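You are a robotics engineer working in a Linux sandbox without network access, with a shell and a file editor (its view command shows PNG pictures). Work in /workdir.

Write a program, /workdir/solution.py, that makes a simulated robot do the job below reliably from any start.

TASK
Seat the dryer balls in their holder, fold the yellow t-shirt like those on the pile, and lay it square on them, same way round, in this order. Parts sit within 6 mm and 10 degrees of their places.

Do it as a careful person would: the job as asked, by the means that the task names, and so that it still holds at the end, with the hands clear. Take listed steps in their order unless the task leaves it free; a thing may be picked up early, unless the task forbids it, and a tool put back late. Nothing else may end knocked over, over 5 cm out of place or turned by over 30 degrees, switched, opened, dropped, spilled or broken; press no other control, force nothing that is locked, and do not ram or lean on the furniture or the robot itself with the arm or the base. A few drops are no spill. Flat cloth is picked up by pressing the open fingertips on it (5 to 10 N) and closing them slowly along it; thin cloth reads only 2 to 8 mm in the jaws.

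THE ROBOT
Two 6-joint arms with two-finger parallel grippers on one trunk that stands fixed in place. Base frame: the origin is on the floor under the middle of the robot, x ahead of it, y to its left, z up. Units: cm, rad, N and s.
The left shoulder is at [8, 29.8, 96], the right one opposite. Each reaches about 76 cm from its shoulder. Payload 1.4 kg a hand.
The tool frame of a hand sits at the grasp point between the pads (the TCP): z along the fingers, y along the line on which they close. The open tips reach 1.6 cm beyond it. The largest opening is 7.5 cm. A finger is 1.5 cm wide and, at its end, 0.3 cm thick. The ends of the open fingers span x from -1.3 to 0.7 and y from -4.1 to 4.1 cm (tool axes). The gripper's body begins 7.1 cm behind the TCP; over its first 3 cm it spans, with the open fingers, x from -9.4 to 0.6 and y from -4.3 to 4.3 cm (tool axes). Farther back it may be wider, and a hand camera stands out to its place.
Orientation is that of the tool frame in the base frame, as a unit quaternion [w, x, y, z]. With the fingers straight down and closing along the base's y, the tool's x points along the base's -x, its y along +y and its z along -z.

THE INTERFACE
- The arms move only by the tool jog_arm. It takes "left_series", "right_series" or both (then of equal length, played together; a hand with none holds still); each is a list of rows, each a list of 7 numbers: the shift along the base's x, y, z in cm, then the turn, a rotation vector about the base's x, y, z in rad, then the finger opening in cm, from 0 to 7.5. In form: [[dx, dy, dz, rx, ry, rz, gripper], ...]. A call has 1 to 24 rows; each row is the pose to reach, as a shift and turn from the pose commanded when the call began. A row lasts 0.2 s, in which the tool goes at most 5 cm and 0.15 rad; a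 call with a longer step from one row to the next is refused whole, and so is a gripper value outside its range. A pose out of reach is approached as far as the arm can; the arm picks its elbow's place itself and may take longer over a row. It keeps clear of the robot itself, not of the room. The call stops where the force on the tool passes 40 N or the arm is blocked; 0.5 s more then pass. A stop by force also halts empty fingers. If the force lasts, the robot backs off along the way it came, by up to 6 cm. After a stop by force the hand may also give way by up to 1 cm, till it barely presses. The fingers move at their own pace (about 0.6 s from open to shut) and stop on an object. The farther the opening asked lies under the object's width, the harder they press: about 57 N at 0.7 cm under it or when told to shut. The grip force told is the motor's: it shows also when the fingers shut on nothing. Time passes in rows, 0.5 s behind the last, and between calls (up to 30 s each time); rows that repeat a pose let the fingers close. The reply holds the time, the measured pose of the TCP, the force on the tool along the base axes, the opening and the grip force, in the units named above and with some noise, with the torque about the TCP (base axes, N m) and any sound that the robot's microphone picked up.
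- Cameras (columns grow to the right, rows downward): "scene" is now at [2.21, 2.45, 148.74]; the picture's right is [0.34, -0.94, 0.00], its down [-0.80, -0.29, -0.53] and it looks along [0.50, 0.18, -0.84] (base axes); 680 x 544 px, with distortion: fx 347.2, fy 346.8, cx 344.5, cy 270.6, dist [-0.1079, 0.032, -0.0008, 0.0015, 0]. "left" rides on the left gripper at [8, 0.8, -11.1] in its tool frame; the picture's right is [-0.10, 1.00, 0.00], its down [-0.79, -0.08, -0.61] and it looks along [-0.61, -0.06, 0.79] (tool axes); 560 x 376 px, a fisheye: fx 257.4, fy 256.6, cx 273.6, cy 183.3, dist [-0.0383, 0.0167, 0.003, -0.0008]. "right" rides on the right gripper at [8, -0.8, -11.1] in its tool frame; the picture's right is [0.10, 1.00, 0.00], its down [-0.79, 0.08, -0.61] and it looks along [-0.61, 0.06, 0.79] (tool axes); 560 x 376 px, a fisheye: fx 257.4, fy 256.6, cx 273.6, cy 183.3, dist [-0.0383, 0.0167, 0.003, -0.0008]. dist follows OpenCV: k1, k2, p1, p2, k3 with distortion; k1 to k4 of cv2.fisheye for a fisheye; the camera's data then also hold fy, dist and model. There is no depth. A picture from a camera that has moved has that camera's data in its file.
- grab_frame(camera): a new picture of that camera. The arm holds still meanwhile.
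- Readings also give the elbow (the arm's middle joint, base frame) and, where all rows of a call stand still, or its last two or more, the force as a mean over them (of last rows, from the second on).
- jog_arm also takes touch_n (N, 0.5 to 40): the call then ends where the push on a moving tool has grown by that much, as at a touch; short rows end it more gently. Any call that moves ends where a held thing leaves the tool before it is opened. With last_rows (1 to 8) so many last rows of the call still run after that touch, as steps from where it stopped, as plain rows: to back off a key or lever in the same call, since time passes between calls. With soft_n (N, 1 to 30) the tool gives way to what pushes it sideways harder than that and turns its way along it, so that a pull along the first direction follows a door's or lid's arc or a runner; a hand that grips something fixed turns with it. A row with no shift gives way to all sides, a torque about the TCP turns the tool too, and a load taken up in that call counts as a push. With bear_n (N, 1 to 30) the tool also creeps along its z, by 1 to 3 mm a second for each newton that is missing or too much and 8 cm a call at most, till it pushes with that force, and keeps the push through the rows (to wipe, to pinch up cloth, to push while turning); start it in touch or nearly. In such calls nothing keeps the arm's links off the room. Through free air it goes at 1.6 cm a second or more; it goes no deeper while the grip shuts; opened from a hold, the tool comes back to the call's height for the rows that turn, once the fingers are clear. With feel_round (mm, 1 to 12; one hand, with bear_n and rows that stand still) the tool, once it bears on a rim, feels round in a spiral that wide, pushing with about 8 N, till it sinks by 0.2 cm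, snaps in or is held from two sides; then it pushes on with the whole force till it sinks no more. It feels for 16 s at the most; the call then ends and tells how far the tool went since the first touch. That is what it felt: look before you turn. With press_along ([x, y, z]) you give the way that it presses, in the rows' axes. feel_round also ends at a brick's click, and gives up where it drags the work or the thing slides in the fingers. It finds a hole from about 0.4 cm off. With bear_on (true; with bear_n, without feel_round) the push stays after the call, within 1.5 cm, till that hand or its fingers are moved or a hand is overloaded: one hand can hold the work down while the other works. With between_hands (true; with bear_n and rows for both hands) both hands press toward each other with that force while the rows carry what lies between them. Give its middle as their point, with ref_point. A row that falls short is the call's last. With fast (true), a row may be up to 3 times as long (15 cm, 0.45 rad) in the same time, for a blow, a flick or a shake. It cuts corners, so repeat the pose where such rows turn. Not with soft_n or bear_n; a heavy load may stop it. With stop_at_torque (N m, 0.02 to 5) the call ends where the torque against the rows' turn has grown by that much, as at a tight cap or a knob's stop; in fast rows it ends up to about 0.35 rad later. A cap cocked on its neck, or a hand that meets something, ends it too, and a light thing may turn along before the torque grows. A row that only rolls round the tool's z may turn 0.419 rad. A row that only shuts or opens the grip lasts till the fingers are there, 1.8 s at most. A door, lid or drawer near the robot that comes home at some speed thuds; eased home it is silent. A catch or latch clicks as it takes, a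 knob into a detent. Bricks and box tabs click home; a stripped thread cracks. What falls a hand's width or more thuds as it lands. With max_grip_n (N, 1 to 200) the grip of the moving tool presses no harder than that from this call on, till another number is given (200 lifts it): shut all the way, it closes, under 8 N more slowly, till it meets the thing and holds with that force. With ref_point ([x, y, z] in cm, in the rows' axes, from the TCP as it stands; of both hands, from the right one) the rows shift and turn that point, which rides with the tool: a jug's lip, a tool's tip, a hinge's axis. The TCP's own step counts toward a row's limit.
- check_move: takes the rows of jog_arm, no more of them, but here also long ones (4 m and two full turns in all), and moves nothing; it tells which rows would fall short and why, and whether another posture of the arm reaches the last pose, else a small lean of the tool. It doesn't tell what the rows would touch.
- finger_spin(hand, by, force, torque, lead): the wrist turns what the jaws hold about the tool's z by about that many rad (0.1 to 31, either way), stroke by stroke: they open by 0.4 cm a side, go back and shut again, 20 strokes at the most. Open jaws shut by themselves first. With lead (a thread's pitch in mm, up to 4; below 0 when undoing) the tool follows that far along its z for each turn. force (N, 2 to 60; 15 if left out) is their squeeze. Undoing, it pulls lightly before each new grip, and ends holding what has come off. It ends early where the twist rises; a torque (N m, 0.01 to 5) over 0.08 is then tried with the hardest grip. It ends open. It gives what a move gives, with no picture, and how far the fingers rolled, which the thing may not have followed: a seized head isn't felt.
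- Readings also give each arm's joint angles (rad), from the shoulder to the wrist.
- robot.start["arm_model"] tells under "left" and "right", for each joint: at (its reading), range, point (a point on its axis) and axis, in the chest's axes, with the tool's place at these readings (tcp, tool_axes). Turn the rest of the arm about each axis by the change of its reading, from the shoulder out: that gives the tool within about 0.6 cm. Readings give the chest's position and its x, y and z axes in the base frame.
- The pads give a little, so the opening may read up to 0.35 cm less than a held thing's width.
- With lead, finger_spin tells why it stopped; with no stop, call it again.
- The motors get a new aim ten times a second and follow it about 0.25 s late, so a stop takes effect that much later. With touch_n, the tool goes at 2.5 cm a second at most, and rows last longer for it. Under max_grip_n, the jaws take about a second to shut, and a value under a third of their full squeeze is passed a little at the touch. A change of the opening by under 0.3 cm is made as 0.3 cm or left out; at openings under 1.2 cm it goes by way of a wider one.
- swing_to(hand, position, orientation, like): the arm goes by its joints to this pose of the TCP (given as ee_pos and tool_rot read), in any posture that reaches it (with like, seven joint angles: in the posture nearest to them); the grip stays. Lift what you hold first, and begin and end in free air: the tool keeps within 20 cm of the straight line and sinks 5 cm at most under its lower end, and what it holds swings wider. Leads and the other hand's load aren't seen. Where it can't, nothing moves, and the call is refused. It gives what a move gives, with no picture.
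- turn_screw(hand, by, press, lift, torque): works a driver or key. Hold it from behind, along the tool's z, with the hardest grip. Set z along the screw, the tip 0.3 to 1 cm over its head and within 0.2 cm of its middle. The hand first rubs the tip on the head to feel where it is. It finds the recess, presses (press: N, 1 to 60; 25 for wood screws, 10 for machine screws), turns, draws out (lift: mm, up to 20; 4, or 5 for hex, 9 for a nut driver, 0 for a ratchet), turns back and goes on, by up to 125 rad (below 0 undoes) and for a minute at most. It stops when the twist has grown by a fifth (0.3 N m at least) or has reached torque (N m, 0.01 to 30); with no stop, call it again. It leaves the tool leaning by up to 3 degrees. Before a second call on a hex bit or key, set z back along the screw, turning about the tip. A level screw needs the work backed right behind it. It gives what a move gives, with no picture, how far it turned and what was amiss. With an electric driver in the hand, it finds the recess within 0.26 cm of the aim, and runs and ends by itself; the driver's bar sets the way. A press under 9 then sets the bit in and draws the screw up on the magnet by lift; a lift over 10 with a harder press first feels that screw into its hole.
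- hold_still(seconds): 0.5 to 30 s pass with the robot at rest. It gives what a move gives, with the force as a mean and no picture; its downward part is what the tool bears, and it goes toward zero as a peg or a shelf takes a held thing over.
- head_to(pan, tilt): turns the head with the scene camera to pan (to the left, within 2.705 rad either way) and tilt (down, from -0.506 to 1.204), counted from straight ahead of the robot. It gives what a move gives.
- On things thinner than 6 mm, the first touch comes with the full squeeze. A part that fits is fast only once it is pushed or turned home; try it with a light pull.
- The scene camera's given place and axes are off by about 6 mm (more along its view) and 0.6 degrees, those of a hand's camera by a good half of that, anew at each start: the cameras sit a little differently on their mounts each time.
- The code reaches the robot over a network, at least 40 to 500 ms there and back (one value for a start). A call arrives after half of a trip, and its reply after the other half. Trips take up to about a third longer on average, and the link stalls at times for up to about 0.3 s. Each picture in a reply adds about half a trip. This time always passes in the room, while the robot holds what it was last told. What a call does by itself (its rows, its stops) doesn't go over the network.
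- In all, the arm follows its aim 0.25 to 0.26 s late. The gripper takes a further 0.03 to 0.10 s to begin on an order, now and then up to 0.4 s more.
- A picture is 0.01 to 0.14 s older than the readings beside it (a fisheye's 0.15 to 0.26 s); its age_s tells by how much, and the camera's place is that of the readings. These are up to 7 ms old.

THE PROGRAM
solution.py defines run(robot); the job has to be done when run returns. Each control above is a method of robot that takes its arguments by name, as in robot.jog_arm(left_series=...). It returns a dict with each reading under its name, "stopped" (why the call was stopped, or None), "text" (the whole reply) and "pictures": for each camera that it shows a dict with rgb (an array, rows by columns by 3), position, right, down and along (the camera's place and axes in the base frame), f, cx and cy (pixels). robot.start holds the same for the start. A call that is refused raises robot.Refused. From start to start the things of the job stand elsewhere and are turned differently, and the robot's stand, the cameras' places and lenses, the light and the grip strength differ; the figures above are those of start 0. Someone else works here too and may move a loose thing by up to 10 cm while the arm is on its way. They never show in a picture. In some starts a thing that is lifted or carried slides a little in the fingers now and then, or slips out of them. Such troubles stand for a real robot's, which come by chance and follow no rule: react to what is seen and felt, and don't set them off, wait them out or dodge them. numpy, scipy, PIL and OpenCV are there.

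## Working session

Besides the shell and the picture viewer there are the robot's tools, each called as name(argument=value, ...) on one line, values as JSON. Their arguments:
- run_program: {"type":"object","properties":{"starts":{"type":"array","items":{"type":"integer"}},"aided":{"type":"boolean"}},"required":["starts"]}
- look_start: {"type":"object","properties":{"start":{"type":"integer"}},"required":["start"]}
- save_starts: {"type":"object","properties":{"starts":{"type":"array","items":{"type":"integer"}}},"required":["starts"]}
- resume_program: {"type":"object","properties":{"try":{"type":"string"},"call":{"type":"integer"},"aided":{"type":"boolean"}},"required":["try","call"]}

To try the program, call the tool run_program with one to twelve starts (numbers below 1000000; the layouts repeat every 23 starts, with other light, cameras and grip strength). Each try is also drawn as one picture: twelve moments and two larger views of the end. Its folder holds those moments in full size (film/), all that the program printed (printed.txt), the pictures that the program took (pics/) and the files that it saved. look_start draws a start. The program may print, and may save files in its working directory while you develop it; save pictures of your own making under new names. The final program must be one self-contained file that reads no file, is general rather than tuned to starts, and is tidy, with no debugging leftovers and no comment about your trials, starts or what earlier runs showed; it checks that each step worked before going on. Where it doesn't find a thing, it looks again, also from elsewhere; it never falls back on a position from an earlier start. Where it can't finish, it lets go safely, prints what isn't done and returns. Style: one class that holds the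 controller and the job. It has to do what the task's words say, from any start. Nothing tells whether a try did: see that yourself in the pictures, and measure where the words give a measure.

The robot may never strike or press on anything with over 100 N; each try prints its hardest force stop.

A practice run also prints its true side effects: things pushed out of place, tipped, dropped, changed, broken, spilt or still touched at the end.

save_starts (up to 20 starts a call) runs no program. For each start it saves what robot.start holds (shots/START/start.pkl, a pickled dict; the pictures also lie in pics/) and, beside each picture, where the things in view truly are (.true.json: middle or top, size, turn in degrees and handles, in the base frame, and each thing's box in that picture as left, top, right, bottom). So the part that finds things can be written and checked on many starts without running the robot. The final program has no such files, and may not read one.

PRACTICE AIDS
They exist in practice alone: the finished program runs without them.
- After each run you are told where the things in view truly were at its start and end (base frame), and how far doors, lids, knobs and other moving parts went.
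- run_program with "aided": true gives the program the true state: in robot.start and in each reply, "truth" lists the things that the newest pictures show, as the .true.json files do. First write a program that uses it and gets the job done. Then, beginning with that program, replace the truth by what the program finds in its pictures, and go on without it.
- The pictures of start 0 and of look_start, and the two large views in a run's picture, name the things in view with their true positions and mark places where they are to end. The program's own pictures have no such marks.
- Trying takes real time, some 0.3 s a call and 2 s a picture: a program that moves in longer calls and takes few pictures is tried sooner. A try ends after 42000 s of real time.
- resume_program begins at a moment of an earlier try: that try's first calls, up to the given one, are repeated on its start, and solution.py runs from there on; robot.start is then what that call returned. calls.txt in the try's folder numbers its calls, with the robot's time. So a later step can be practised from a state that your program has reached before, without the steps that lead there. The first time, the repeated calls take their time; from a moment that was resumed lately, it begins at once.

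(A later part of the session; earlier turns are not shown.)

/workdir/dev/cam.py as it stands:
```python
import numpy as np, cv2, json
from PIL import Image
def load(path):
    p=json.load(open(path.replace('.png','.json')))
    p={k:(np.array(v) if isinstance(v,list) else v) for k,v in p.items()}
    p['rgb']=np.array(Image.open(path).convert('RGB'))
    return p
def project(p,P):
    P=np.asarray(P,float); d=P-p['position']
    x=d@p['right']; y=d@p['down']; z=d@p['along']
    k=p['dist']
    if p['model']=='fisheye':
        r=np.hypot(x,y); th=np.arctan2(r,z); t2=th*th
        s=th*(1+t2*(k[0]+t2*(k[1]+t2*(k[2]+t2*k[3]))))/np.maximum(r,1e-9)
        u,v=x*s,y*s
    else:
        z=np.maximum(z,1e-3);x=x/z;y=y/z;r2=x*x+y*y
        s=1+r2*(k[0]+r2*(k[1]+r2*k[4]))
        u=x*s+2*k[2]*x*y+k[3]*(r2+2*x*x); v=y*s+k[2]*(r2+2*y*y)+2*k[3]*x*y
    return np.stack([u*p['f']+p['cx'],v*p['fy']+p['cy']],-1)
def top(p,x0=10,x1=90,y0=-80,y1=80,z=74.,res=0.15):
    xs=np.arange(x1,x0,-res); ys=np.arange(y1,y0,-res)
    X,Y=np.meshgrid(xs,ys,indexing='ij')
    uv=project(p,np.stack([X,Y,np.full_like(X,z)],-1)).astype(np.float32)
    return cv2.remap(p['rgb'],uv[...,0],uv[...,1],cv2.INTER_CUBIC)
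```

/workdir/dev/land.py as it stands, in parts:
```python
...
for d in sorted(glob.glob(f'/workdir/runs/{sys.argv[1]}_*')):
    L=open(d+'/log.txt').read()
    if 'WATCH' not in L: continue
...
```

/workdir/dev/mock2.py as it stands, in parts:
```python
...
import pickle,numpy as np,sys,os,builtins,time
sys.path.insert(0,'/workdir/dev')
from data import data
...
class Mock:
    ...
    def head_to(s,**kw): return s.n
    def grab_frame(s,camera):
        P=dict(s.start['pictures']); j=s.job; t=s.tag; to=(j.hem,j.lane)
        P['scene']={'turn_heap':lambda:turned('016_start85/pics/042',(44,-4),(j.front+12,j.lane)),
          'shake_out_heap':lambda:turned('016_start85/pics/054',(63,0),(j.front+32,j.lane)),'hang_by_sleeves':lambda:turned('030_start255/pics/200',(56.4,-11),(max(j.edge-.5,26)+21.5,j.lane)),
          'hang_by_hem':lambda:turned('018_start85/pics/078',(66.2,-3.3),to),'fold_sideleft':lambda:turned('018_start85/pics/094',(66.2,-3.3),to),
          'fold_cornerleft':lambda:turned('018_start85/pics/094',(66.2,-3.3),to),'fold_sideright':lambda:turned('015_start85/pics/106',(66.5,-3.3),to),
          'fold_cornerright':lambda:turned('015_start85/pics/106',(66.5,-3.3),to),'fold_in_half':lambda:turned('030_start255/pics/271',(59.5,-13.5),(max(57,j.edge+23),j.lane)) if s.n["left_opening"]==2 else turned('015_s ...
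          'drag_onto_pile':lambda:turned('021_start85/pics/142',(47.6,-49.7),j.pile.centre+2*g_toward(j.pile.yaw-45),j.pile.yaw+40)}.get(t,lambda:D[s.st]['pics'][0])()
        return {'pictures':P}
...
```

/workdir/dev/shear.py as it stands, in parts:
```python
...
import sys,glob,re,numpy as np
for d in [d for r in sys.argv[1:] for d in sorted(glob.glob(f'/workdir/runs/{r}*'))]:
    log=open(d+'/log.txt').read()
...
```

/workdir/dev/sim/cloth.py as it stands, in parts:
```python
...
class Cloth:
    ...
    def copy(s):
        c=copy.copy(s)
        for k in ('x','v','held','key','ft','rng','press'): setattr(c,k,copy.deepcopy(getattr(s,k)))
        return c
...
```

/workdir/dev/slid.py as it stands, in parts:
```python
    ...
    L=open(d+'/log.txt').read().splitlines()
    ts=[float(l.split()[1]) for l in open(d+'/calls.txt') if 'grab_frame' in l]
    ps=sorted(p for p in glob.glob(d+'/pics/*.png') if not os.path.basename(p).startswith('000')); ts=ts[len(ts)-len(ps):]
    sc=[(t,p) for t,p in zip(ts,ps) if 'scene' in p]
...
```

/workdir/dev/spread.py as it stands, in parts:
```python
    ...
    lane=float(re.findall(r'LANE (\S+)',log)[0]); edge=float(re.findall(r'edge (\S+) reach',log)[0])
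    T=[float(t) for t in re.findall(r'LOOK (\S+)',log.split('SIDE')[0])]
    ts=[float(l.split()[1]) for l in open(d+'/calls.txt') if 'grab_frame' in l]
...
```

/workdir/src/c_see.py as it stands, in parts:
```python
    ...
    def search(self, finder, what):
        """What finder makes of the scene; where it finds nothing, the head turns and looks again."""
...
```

run_program(starts=[415,416,417,420,421,424,425,427,428,431,432,435], aided=true)

```text
start 415: the program ran to its end; ended at 637 s after 252 calls; force stops 0; side effects: none; picture: runs/045_start415/film.png
truly, at the start (base frame, cm): ball holder middle [52.7, 18.2, 75.0], turned -144.0 degrees; dryer ball middle [51.1, -11.4, 76.3], turned -2.0 degrees; dryer ball middle [35.4, -5.5, 76.3], turned -89.0 degrees; dryer ball middle [41.3, -13.4, 76.3], turned -111.0 degrees; yellow t-shirt middle [52.0, -30.7, 76.4], its own corners (two of the hem, then the upper outer ends) [[49.7, -29.1, 74.2], [44.4, -26.0, 74.3], [46.2, -24.6, 74.4], [58.6, -33.5, 74.1]], the middle of its top edge [49.2, -19.0, 74.2], 26% lying open
truly, at the end (base frame, cm): ball holder middle [52.7, 18.2, 75.0], turned -144.0 degrees; dryer ball middle [49.3, 23.2, 76.9], turned 50.0 degrees; dryer ball middle [56.9, 13.1, 77.0], turned -59.0 degrees; dryer ball middle [53.0, 18.3, 76.9], turned -59.0 degrees; yellow t-shirt middle [52.2, -12.2, 75.3], its own corners (two of the hem, then the upper outer ends) [[55.8, 5.4, 74.2], [45.0, 4.7, 74.2], [61.6, -14.2, 74.4], [62.4, -18.6, 74.4]], the middle of its top edge [48.8, -31.4, 75.4], 43% lying open
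Not done: fold the t-shirt, lay it on the pile; the t-shirt does not come to lie flat.

start 416: the program ran to its end; ended at 423 s after 226 calls; force stops 0; side effects: none; picture: runs/045_start416/film.png
truly, at the start (base frame, cm): ball holder middle [49.6, 23.3, 75.0], turned -36.0 degrees; dryer ball middle [50.0, -5.3, 76.3], turned 62.0 degrees; dryer ball middle [37.8, 4.1, 76.3], turned 170.0 degrees; dryer ball middle [41.6, -15.1, 76.3], turned 166.0 degrees; yellow t-shirt middle [57.6, -24.0, 76.4], its own corners (two of the hem, then the upper outer ends) [[56.2, -21.6, 74.2], [52.6, -16.6, 74.3], [54.8, -16.0, 74.4], [62.5, -29.3, 74.1]], the middle of its top edge [60.0, -12.3, 74.2], 26% lying open
truly, at the end (base frame, cm): ball holder middle [49.6, 23.3, 75.0], turned -36.0 degrees; dryer ball middle [49.9, 23.4, 76.9], turned -143.0 degrees; dryer ball middle [53.7, 28.4, 77.0], turned -133.0 degrees; dryer ball middle [46.0, 18.0, 76.9], turned -116.0 degrees; yellow t-shirt middle [62.0, -56.8, 79.5], its own corners (two of the hem, then the upper outer ends) [[68.4, -59.0, 78.9], [67.6, -64.7, 79.1], [61.7, -65.1, 79.0], [66.6, -57.9, 79.2]], the middle of its top edge [69.8, -57.8, 79.4], 27% lying open
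Done.

start 417: the program ran to its end; ended at 334 s after 174 calls; force stops 0; side effects: none; picture: runs/045_start417/film.png
truly, at the start (base frame, cm): ball holder middle [53.6, 25.4, 75.0], turned -124.0 degrees; dryer ball middle [59.9, 0.9, 76.3], turned -140.0 degrees; dryer ball middle [50.2, 3.8, 76.3], turned 8.0 degrees; dryer ball middle [45.0, -27.5, 76.3], turned 131.0 degrees; yellow t-shirt middle [52.9, -17.7, 76.4], its own corners (two of the hem, then the upper outer ends) [[51.9, -15.1, 74.2], [49.2, -9.5, 74.3], [51.4, -9.3, 74.4], [56.9, -23.6, 74.1]], the middle of its top edge [57.1, -6.4, 74.2], 26% lying open
truly, at the end (base frame, cm): ball holder middle [53.6, 25.4, 75.0], turned -124.0 degrees; dryer ball middle [53.6, 25.8, 77.1], turned -106.0 degrees; dryer ball middle [59.3, 21.6, 77.0], turned 29.0 degrees; dryer ball middle [48.3, 28.5, 77.0], turned -152.0 degrees; yellow t-shirt middle [50.2, -54.6, 79.4], its own corners (two of the hem, then the upper outer ends) [[56.9, -52.3, 78.9], [56.3, -58.2, 78.9], [50.3, -58.0, 78.9], [52.0, -51.6, 78.9]], the middle of its top edge [60.3, -56.3, 78.7], 28% lying open
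Done.

start 420: the program ran to its end; ended at 428 s after 217 calls; force stops 0; side effects: none; picture: runs/045_start420/film.png
truly, at the start (base frame, cm): ball holder middle [43.5, 30.4, 75.0], turned -22.0 degrees; dryer ball middle [53.6, 14.6, 76.3], turned -42.0 degrees; dryer ball middle [37.3, 13.4, 76.3], turned -91.0 degrees; dryer ball middle [43.4, -32.1, 76.3], turned -60.0 degrees; yellow t-shirt middle [49.7, -7.2, 76.4], its own corners (two of the hem, then the upper outer ends) [[47.6, -5.4, 74.2], [42.7, -1.7, 74.3], [44.6, -0.4, 74.4], [56.0, -10.8, 74.1]], the middle of its top edge [48.4, 4.7, 74.2], 26% lying open
truly, at the end (base frame, cm): ball holder middle [43.5, 30.4, 75.0], turned -22.0 degrees; dryer ball middle [43.4, 30.4, 76.9], turned 6.0 degrees; dryer ball middle [46.2, 36.4, 76.9], turned -32.0 degrees; dryer ball middle [41.4, 24.8, 77.0], turned 65.0 degrees; yellow t-shirt middle [48.2, -13.7, 74.8], its own corners (two of the hem, then the upper outer ends) [[64.2, -2.5, 75.9], [67.3, -13.4, 74.2], [44.4, -30.5, 74.6], [40.5, -12.2, 74.9]], the middle of its top edge [33.3, -20.9, 74.2], 55% lying open
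Not done: fold the t-shirt, lay it on the pile; the t-shirt does not fold in half.

start 421: the program ran to its end; ended at 438 s after 204 calls; force stops 0; side effects: none; picture: runs/045_start421/film.png
truly, at the start (base frame, cm): ball holder middle [38.6, 32.9, 75.0], turned -94.0 degrees; dryer ball middle [36.4, 8.0, 76.3], turned 66.0 degrees; dryer ball middle [26.4, -9.2, 76.3], turned 34.0 degrees; dryer ball middle [39.4, -36.5, 76.3], turned 66.0 degrees; yellow t-shirt middle [44.9, -20.0, 76.4], its own corners (two of the hem, then the upper outer ends) [[43.3, -17.8, 74.2], [39.2, -13.1, 74.3], [41.4, -12.4, 74.4], [50.3, -24.8, 74.1]], the middle of its top edge [46.1, -8.1, 74.2], 27% lying open
truly, at the end (base frame, cm): ball holder middle [38.6, 32.9, 75.0], turned -94.0 degrees; dryer ball middle [45.0, 32.0, 77.0], turned 104.0 degrees; dryer ball middle [38.2, 33.2, 77.1], turned 93.0 degrees; dryer ball middle [32.7, 33.2, 77.0], turned -173.0 degrees; yellow t-shirt middle [41.4, -51.1, 79.4], its own corners (two of the hem, then the upper outer ends) [[49.1, -49.8, 78.9], [49.2, -55.6, 79.4], [35.7, -47.1, 79.7], [45.0, -51.7, 78.5]], the middle of its top edge [51.5, -53.5, 79.9], 26% lying open; folded red t-shirt middle [44.1, -52.0, 77.0], turned -86.0 degrees; folded teal t-shirt middle [44.8, -52.6, 75.0], turned -89.0 degrees
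Done.

start 424: the program ran to its end; ended at 375 s after 183 calls; force stops 0; side effects: none; picture: runs/045_start424/film.png
truly, at the start (base frame, cm): ball holder middle [34.2, 61.7, 75.0], turned 10.0 degrees; dryer ball middle [46.9, 40.7, 76.3], turned 149.0 degrees; dryer ball middle [35.7, 27.8, 76.3], turned 156.0 degrees; dryer ball middle [33.1, 0.3, 76.3], turned 122.0 degrees; yellow t-shirt middle [44.5, 13.8, 76.4], its own corners (two of the hem, then the upper outer ends) [[42.3, 15.5, 74.2], [37.3, 19.1, 74.3], [39.2, 20.4, 74.4], [50.8, 10.4, 74.1]], the middle of its top edge [42.8, 25.6, 74.2], 26% lying open; folded red t-shirt middle [41.8, -24.9, 77.0], turned -106.0 degrees; folded teal t-shirt middle [41.9, -25.7, 75.0], turned -109.0 degrees
truly, at the end (base frame, cm): ball holder middle [34.2, 61.7, 75.0], turned 10.0 degrees; dryer ball middle [35.5, 55.8, 76.9], turned -161.0 degrees; dryer ball middle [33.4, 68.3, 76.9], turned -134.0 degrees; dryer ball middle [34.5, 62.0, 76.9], turned -124.0 degrees; yellow t-shirt middle [40.1, -24.6, 79.4], its own corners (two of the hem, then the upper outer ends) [[50.3, -24.9, 79.6], [43.8, -30.2, 79.1], [42.8, -30.0, 79.3], [39.4, -20.2, 78.9]], the middle of its top edge [48.8, -27.3, 78.7], 27% lying open; folded red t-shirt middle [41.8, -24.9, 77.0], turned -107.0 degrees; folded teal t-shirt middle [41.9, -25.7, 75.0], turned -109.0 degrees
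Done.

start 425: the program ran to its end; ended at 442 s after 221 calls; force stops 0; side effects: none; picture: runs/045_start425/film.png
truly, at the start (base frame, cm): ball holder middle [46.2, 25.7, 75.0], turned 48.0 degrees; dryer ball middle [30.3, 7.5, 76.3], turned 116.0 degrees; dryer ball middle [29.5, -3.2, 76.3], turned -178.0 degrees; dryer ball middle [25.2, -26.8, 76.3], turned 162.0 degrees; yellow t-shirt middle [41.0, -22.5, 76.4], its own corners (two of the hem, then the upper outer ends) [[39.3, -20.3, 74.2], [35.1, -15.7, 74.3], [37.2, -14.9, 74.4], [46.5, -27.1, 74.1]], the middle of its top edge [41.8, -10.5, 74.2], 26% lying open; folded red t-shirt middle [38.0, -48.9, 77.0], turned -97.0 degrees; folded teal t-shirt middle [38.4, -49.6, 75.0], turned -100.0 degrees
truly, at the end (base frame, cm): ball holder middle [46.4, 25.8, 75.0], turned 49.0 degrees; dryer ball middle [51.2, 21.4, 76.9], turned 147.0 degrees; dryer ball middle [46.7, 25.5, 76.9], turned -131.0 degrees; dryer ball middle [41.7, 29.6, 76.9], turned -105.0 degrees; yellow t-shirt middle [36.3, -49.1, 79.3], its own corners (two of the hem, then the upper outer ends) [[43.4, -38.8, 74.4], [41.9, -59.4, 79.1], [34.9, -47.1, 78.8], [42.7, -37.7, 75.2]], the middle of its top edge [45.8, -52.6, 79.7], 30% lying open; folded red t-shirt middle [38.0, -48.9, 77.0], turned -97.0 degrees; folded teal t-shirt middle [38.4, -49.6, 75.0], turned -100.0 degrees
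Not done: lay it on the pile; the t-shirt does not lie square on the pile.

start 427: the program ran to its end; ended at 424 s after 219 calls; force stops 0; side effects: none; picture: runs/045_start427/film.png
truly, at the start (base frame, cm): ball holder middle [44.6, 28.8, 75.0], turned 76.0 degrees; dryer ball middle [51.5, 11.7, 76.3], turned -100.0 degrees; dryer ball middle [38.1, 8.1, 76.3], turned 146.0 degrees; dryer ball middle [45.3, -23.7, 76.3], turned 152.0 degrees; yellow t-shirt middle [54.1, -10.9, 76.4], its own corners (two of the hem, then the upper outer ends) [[52.5, -8.6, 74.2], [48.6, -3.9, 74.3], [50.7, -3.1, 74.4], [59.3, -15.8, 74.1]], the middle of its top edge [55.6, 1.0, 74.2], 26% lying open
truly, at the end (base frame, cm): ball holder middle [44.6, 28.8, 75.0], turned 76.0 degrees; dryer ball middle [44.4, 28.5, 76.9], turned -82.0 degrees; dryer ball middle [50.8, 27.2, 76.9], turned 175.0 degrees; dryer ball middle [38.7, 30.1, 76.9], turned -125.0 degrees; yellow t-shirt middle [48.8, -32.7, 76.8], its own corners (two of the hem, then the upper outer ends) [[60.6, -28.2, 76.1], [57.5, -29.9, 78.0], [35.3, -50.1, 75.0], [47.6, -28.1, 75.4]], the middle of its top edge [53.9, -37.6, 79.5], 38% lying open
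Not done: lay it on the pile; the t-shirt does not lie square on the pile.

start 428: the program ran to its end; ended at 321 s after 160 calls; force stops 0; side effects: none; picture: runs/045_start428/film.png
truly, at the start (base frame, cm): ball holder middle [55.8, 51.6, 75.0], turned -50.0 degrees; dryer ball middle [46.0, 35.5, 76.3], turned -163.0 degrees; dryer ball middle [54.8, 30.3, 76.3], turned 37.0 degrees; dryer ball middle [38.5, -1.4, 76.3], turned 133.0 degrees; yellow t-shirt middle [54.0, 3.4, 76.4], its own corners (two of the hem, then the upper outer ends) [[51.8, 5.2, 74.2], [46.7, 8.6, 74.3], [48.5, 9.9, 74.4], [60.5, 0.3, 74.1]], the middle of its top edge [51.9, 15.2, 74.2], 26% lying open
truly, at the end (base frame, cm): ball holder middle [55.9, 51.6, 75.0], turned -50.0 degrees; dryer ball middle [60.9, 56.0, 77.0], turned -86.0 degrees; dryer ball middle [50.7, 47.3, 77.0], turned 62.0 degrees; dryer ball middle [55.5, 51.3, 77.0], turned -174.0 degrees; yellow t-shirt middle [45.5, -32.7, 79.5], its own corners (two of the hem, then the upper outer ends) [[53.0, -28.9, 79.4], [53.5, -37.2, 79.1], [50.1, -32.9, 78.5], [42.7, -28.5, 79.0]], the middle of its top edge [53.8, -29.0, 79.6], 26% lying open; folded red t-shirt middle [47.0, -32.6, 77.0], turned -74.0 degrees; folded teal t-shirt middle [47.8, -32.7, 75.0], turned -77.0 degrees
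Done.

start 431: the program ran to its end; ended at 461 s after 205 calls; force stops 0; side effects: none; picture: runs/045_start431/film.png
truly, at the start (base frame, cm): ball holder middle [57.8, 27.0, 75.0], turned 88.0 degrees; dryer ball middle [38.3, -1.8, 76.3], turned -165.0 degrees; dryer ball middle [33.6, -12.8, 76.3], turned 135.0 degrees; dryer ball middle [35.8, -39.4, 76.3], turned -76.0 degrees; yellow t-shirt middle [51.7, -12.7, 76.4], its own corners (two of the hem, then the upper outer ends) [[50.1, -10.4, 74.2], [46.3, -5.5, 74.3], [48.5, -4.8, 74.4], [56.8, -17.7, 74.1]], the middle of its top edge [53.4, -0.8, 74.2], 26% lying open
truly, at the end (base frame, cm): ball holder middle [57.8, 27.0, 75.0], turned 88.0 degrees; dryer ball middle [64.1, 26.4, 77.0], turned -118.0 degrees; dryer ball middle [58.0, 26.6, 77.0], turned -171.0 degrees; dryer ball middle [51.1, 27.4, 77.0], turned 34.0 degrees; yellow t-shirt middle [38.2, -59.0, 79.5], its own corners (two of the hem, then the upper outer ends) [[47.6, -55.1, 79.1], [46.0, -60.0, 79.4], [39.9, -61.6, 79.5], [39.7, -63.3, 79.0]], the middle of its top edge [46.7, -59.1, 79.6], 26% lying open; folded red t-shirt middle [40.1, -59.0, 77.0], turned -88.0 degrees; folded teal t-shirt middle [40.8, -59.6, 75.0], turned -91.0 degrees
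Done.

start 432: the program ran to its end; ended at 290 s after 151 calls; force stops 0; side effects: none; picture: runs/045_start432/film.png
truly, at the start (base frame, cm): ball holder middle [50.2, 24.3, 75.0], turned -41.0 degrees; dryer ball middle [32.4, 28.7, 76.3], turned -172.0 degrees; dryer ball middle [29.2, 15.5, 76.3], turned 5.0 degrees; dryer ball middle [34.8, -17.5, 76.3], turned 44.0 degrees; yellow t-shirt middle [47.8, -5.2, 76.4], its own corners (two of the hem, then the upper outer ends) [[46.2, -3.0, 74.2], [42.1, 1.7, 74.3], [44.3, 2.5, 74.4], [53.2, -10.0, 74.1]], the middle of its top edge [49.0, 6.7, 74.2], 27% lying open; folded red t-shirt middle [50.9, -39.3, 77.0], turned -90.0 degrees
truly, at the end (base frame, cm): ball holder middle [50.2, 24.3, 75.0], turned -41.0 degrees; dryer ball middle [54.1, 29.4, 77.0], turned -145.0 degrees; dryer ball middle [50.4, 23.9, 76.9], turned 49.0 degrees; dryer ball middle [46.3, 19.6, 77.0], turned 121.0 degrees; yellow t-shirt middle [50.3, -39.6, 79.3], its own corners (two of the hem, then the upper outer ends) [[59.9, -36.6, 79.0], [59.3, -43.1, 79.7], [48.9, -39.2, 78.5], [52.4, -34.4, 79.2]], the middle of its top edge [58.6, -37.9, 79.0], 30% lying open
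Done.

start 435: the program ran to its end; ended at 402 s after 197 calls; force stops 0; side effects: none; picture: runs/045_start435/film.png
truly, at the start (base frame, cm): ball holder middle [56.8, 26.1, 75.0], turned 6.0 degrees; dryer ball middle [47.6, 3.5, 76.3], turned 20.0 degrees; dryer ball middle [53.1, -6.4, 76.3], turned 97.0 degrees; dryer ball middle [41.2, -32.4, 76.3], turned -66.0 degrees; yellow t-shirt middle [57.5, -27.0, 76.4], its own corners (two of the hem, then the upper outer ends) [[56.7, -24.4, 74.2], [54.5, -18.6, 74.3], [56.8, -18.6, 74.4], [61.0, -33.3, 74.1]], the middle of its top edge [62.7, -16.2, 74.2], 26% lying open
truly, at the end (base frame, cm): ball holder middle [56.8, 26.0, 75.0], turned 6.0 degrees; dryer ball middle [57.6, 19.5, 77.0], turned 12.0 degrees; dryer ball middle [56.3, 26.0, 77.1], turned 104.0 degrees; dryer ball middle [55.7, 32.6, 77.0], turned -36.0 degrees; yellow t-shirt middle [52.6, -53.4, 79.5], its own corners (two of the hem, then the upper outer ends) [[62.0, -49.1, 79.2], [61.3, -57.8, 79.9], [49.3, -61.8, 79.4], [53.8, -52.7, 78.6]], the middle of its top edge [61.0, -55.8, 79.3], 26% lying open
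Done.
```

```bash
cd /workdir; S=380 C=6 D=32 P='[-1]' Z=79.5 python3 dev/ends.py 045; cp /tmp/a.png /tmp/b.png; S=300 C=4 python3 dev/packs.py 045; python3 dev/land.py 045 | sed 's/  */ /g'
```

```text
416 L2 ('63.3', '-54.9', '-8.25') turn -19.55 bend 2 False 72
 est 1.2,-1.9 x-2.2 -8d 18.2x19.0 | 1.5,-2.6 x-2.9 -4d 18.4x19.4 | 1.7,-3. x-3.3 1d 18.4x19.6 | 0.9,-2.8 x-2.6 -3d 19.1x19.8 | 0.7,-0.7 x-1.0 -1d 20.6x18.8 | -0.3,-0.3 x0.0 5d 21.5x18.9 | -0.3,-0.3 x0.0 5d 21.5x18.9
417 L3 ('49.6', '-54.7', '-6.0') turn -8.91 bend 21 True 68
 est 0.2,0.2 x0.0 -3d 20.7x18.0 | -0.1,0.1 x0.1 -3d 21.1x17.9 | -0.1,0.1 x0.1 -3d 21.1x17.9
421 L7 ('44.6', '-53.', '3.75') turn 13.81 bend 21 True 60
 est 0.5,-2.2 x-1.9 8d 19.1x18.7 | 0.,-1.6 x-1.1 2d 19.4x17.1 | 0.1,-2.1 x-1.6 4d 19.5x18.2 | -1.1,0.6 x1.2 -5d 19.4x18.2 | -1.1,0.6 x1.2 -5d 19.4x18.2
 true [[ -9.3 9.6] [-10.6 -6.5] [ 5.1 -7.4] [ 8. 6.9]] neck [ 7.3 -2. ] c [-2.6 1.1] top 4.4 0.26 dyaw 0.2
424 L10 ('40.7', '-24.8', '-16.5') turn -21.14 bend 12 True 45
 est 2.9,-1.6 x-3.2 -13d 20.6x16.1 | 2.4,-3.2 x-4.0 -9d 20.0x16.9 | 2.4,-3.9 x-4.5 -6d 20.2x17.7 | 2.6,-4.3 x-4.9 -1d 20.0x17.6 | -0.4,-1.9 x-1.1 3d 20.5x17.2 | -0.9,-0.4 x0.4 -6d 20.3x17.6 | -0.9,-0.4 x0.4 -6d 20.3x17.6
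 true [[ -9. 8.7] [-11.2 -6.5] [ 7.1 -8.8] [ 8.6 6.2]] neck [ 7.4 -0.2] c [-1.7 -0.2] top 3.4 0.27 dyaw -0.5
425 L11 ('38.9', '-49.', '-6.75') turn -13.48 bend 23 True 67
 est 1.5,2.1 x0.4 -40d 22.0x24.4 | -0.2,-0.4 x-0.1 44d 23.8x23.3 | 0.1,0.2 x0.1 -38d 22.1x24.1 | -1.4,-0. x1.0 31d 23.0x23.7 | -1.4,-0. x1.0 31d 23.0x23.7
 true [[ -5. 10.2] [ -9.9 -9.9] [ 4.6 -10.9] [ 4.5 10.7]] neck [ 8.2 -2.7] c [-1.7 -0.4] top 4.5 0.3 dyaw -0.2
427 L13 ('53.8', '-39.2', '-1.5') turn -41.8 bend 9 True 34
 est -2.7,6.5 x6.5 30d 29.6x31.2 | -4.6,5.1 x6.9 23d 29.5x30.8 | -5.1,5.4 x7.4 16d 30.1x29.8 | -6.,6.1 x8.6 3d 30.1x26.6 | -6.,6.1 x8.6 3d 30.1x26.6
428 L14 ('48.2', '-33.1', '16.5') turn 5.62 bend 12 True 42
 est 1.8,-1.2 x-2.1 -1d 20.2x16.5 | 1.3,-1.7 x-2.1 2d 20.1x16.7 | 1.1,-1.6 x-1.9 1d 20.2x16.5 | -1.,0.1 x0.8 3d 20.0x17.4 | -1.,0.1 x0.8 3d 20.0x17.4
 true [[ 6.9 8.2] [-10.3 7.5] [-10.1 -6.9] [ 7.2 -7.7]] neck [7.5 1.6] c [-1.5 0.3] top 3.8 0.26 dyaw -0.5
431 L17 ('39.6', '-59.9', '0.75') turn 5.37 bend 23 True 67
 est 1.2,-2.9 x-2.9 1d 19.8x19.2 | 1.2,-2.9 x-2.9 1d 19.8x19.2 | -1.4,0.2 x1.1 -4d 20.0x19.5 | -1.4,0.2 x1.1 -4d 20.0x19.5
 true [[ -8.9 8.8] [-10.4 -7.4] [ 6.6 -7.3] [ 8. 8.4]] neck [ 6.6 -0.3] c [-1.9 0.1] top 4.9 0.26 dyaw 1.2
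432 L18 ('50.8', '-38.2', '0.75') turn 4.41 bend 13 True 48
 est 1.1,1. x-0.1 -1d 19.2x19.0 | 0.1,0.1 x0.0 2d 19.3x19.3 | 0.1,-0.1 x-0.1 3d 19.5x19.3 | 0.1,-0.1 x-0.1 3d 19.5x19.3
435 L21 ('53.7', '-50.', '-1.5') turn -14.89 bend 19 True 62
 est 0.6,-0.9 x-1.1 -5d 19.2x17.4 | 0.6,-1.3 x-1.3 -1d 18.6x17.6 | 0.5,-1.6 x-1.5 0d 19.0x17.6 | -0.8,-0.2 x0.4 0d 19.2x17.4 | -0.8,-0.2 x0.4 0d 19.2x17.4
```

View /tmp/b.png

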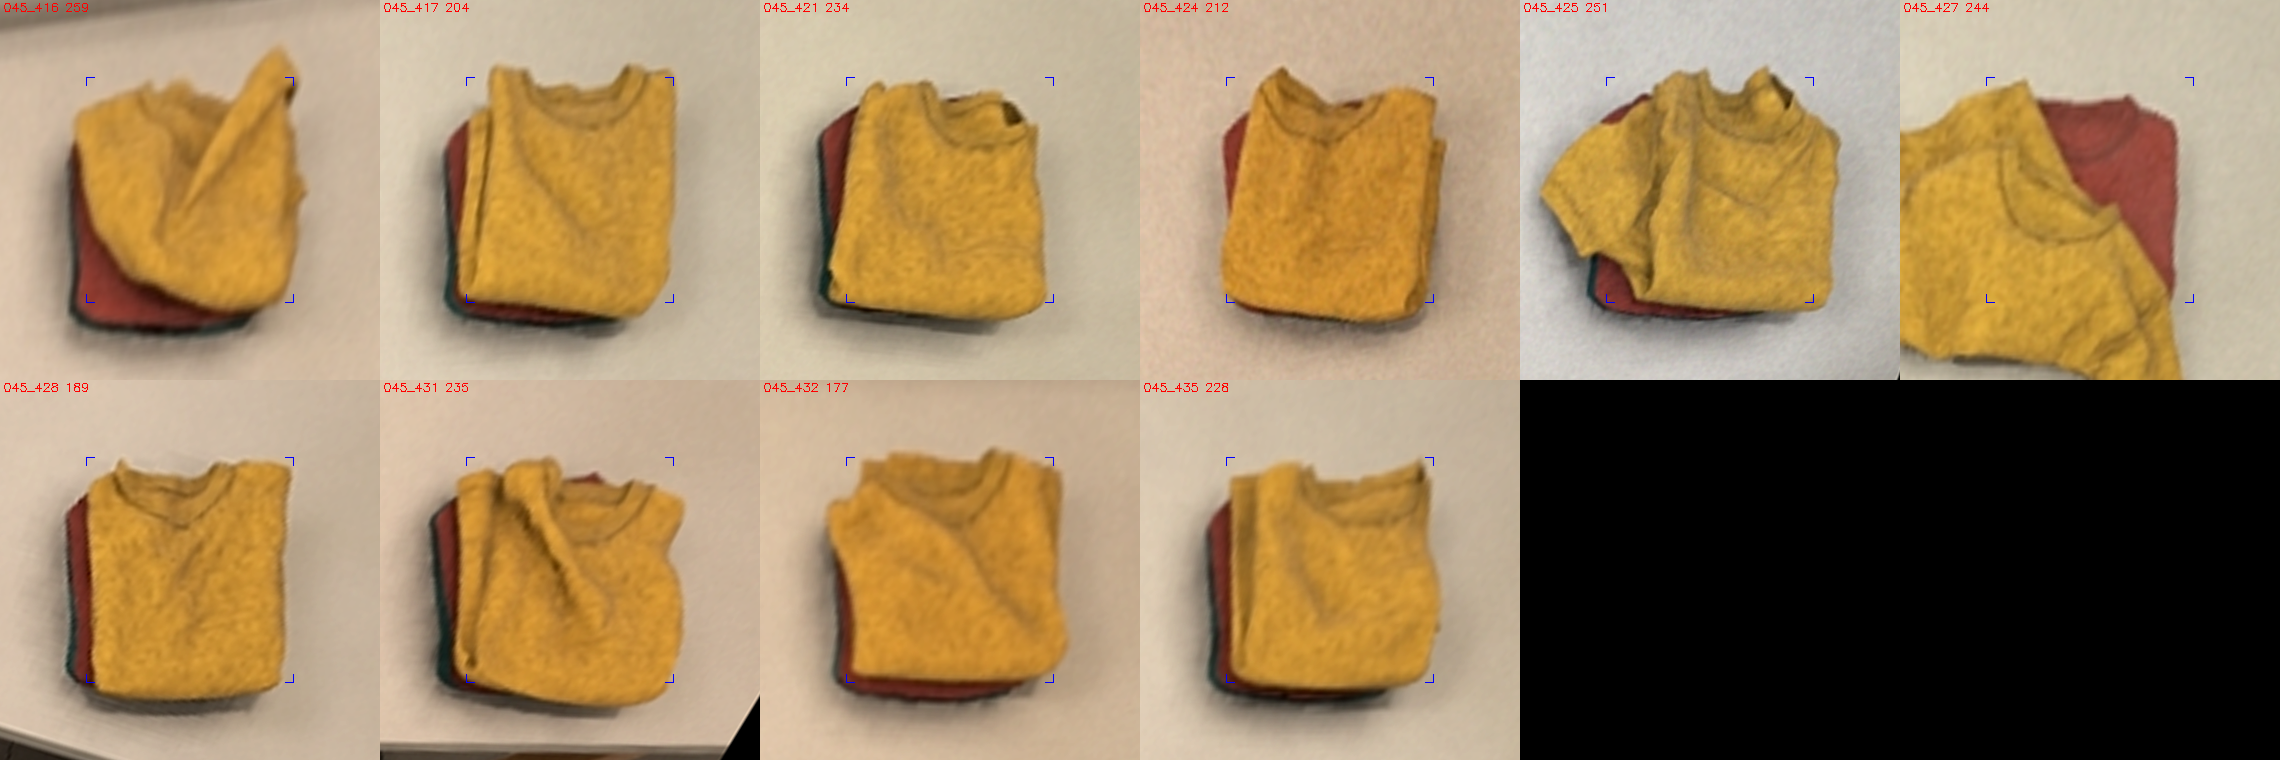

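View /tmp/a.png

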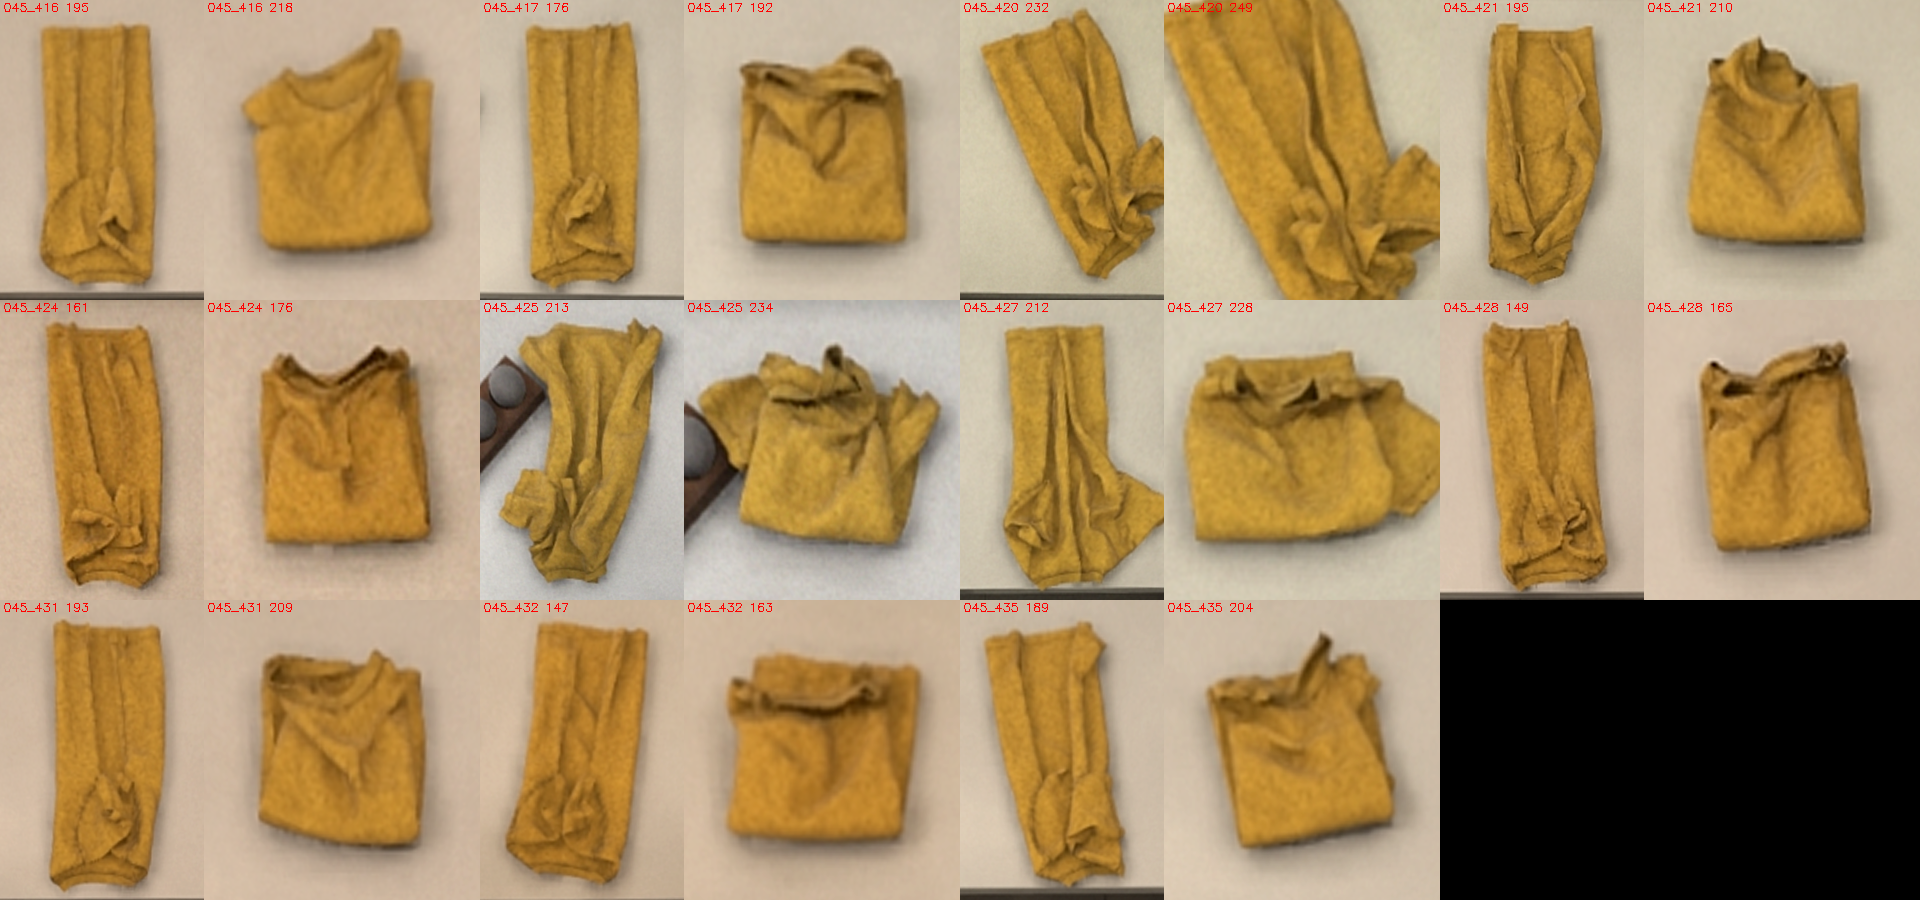

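```bash
cd /workdir; cat > dev/seq.py <<'EOF'
"""seq.py FROM TO RUN_startS... : scene pictures between two log markers (regex), one row a start"""
import sys,glob,os,re
sys.path.insert(0,'/workdir/dev')
from cam import *
S=int(os.environ.get('S',230)); D=float(os.environ.get('D',52)); C=int(os.environ.get('C',9)); rows=[]; ALL=[]
for r in sys.argv[3:]:
    d=glob.glob(f'/workdir/runs/{r}*')[0]; log=open(d+'/log.txt').read()
    m=re.search(sys.argv[1],log)
    if not m: continue
    t0=float(re.findall(r'LOOK (\S+)',log[:m.start()] or 'LOOK 0')[-1]) if 'LOOK' in log[:m.start()] else 0
    e=re.search(sys.argv[2],log[m.end():]); t1=float(re.findall(r'LOOK (\S+)',log[:m.end()+e.start()])[-1]) if e else 1e9
    lane=re.search(r'LANE (\S+) gap \S+ hem (\S+)',log); x,y=float(lane[2])-19,float(lane[1])
    ts=[float(l.split()[1]) for l in open(d+'/calls.txt') if 'grab_frame' in l]
    ps=sorted(p for p in glob.glob(d+'/pics/*.png') if not os.path.basename(p).startswith('000')); ts=ts[len(ts)-len(ps):]
    looks=[float(t) for t in re.findall(r'LOOK (\S+)',log)]
    ims=[]; last=-9
    for t,p in zip(ts,ps):
        if 'scene' in p and t0-0.06<=t<=t1+1.2 and t-last>0.9 and (os.environ.get('HELD') or min(abs(t-l) for l in looks)<0.9):
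            last=t
            im=top(load(p),x0=x-D/2,x1=x+D/2,y0=y-D/2,y1=y+D/2,res=D/S,z=74.5)[:S,:S].copy()
            cv2.putText(im,os.path.basename(d)[9:]+' t%d'%t,(3,11),0,0.4,(255,0,0),1); ims.append(im)
    if os.environ.get('FLOW'): ALL+=ims; continue
    for k in range(0,len(ims),C): rows.append(np.hstack(ims[k:k+C]+[ims[0]*0]*(C-len(ims[k:k+C]))))
for k in range(0,len(ALL),C): rows.append(np.hstack(ALL[k:k+C]+[ALL[0]*0]*(C-len(ALL[k:k+C]))))
Image.fromarray(np.vstack(rows)).save('/tmp/a.png')
EOF
for d in runs/045_*; do echo $d $(grep -E '^STROKE|^SIDE' $d/log.txt | awk '/^STROKE/{printf "%s(%s)%.1f>%s ", $2,$3,$5,$7} /^SIDE/&&$2!=$3{printf "[%s a%.0f b%.1f] ",$2,$4,$5}'); done; FLOW=1 S=215 C=9 python3 dev/seq.py STROKE 'HALF|SLIDE' $(ls runs | grep ^045)
```

```text
runs/045_start415
runs/045_start416 left(0.1)18.6>22 [left a29 b20.1] [right a29 b17.8]
runs/045_start417 left(0.6)17.3>22 [left a28 b20.4] [right a28 b20.8]
runs/045_start420 left(0.1)17.3>22 right(0.1)19.3>22 right(0.6)18.1>22 [left a27 b21.6] right(0.1)19.1>22 [right a29 b9.8] [right a29 b9.8]
runs/045_start421 right(0.6)15.4>22 left(0.6)17.6>22 left(0.1)16.4>18 [right a17 b20.4] [right a29 b7.8] [left a29 b18.0]
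runs/045_start424 right(0.1)17.2>21 [right a28 b20.3] [left a28 b18.4]
runs/045_start425 left(0.6)16.5>22 [left a29 b15.7] [right a24 b21.2] [right a29 b5.4]
runs/045_start427 right(0.6)18.5>22 right(0.1)18.9>22 [left a24 b22.1] right(0.6)18.9>22 right(0.1)17.9>10 [right a28 b3.1] [right a28 b3.1] [right a28 b3.1]
runs/045_start428 [right a29 b17.8] [left a28 b21.1]
runs/045_start431 right(0.6)17.7>22 right(0.1)17.7>22 left(0.6)18.8>22 [right a28 b18.1] [left a28 b21.4]
runs/045_start432 [left a29 b19.4] [right a28 b21.2]
runs/045_start435 right(0.6)19.1>22 [left a24 b20.4] [right a30 b16.9]
```

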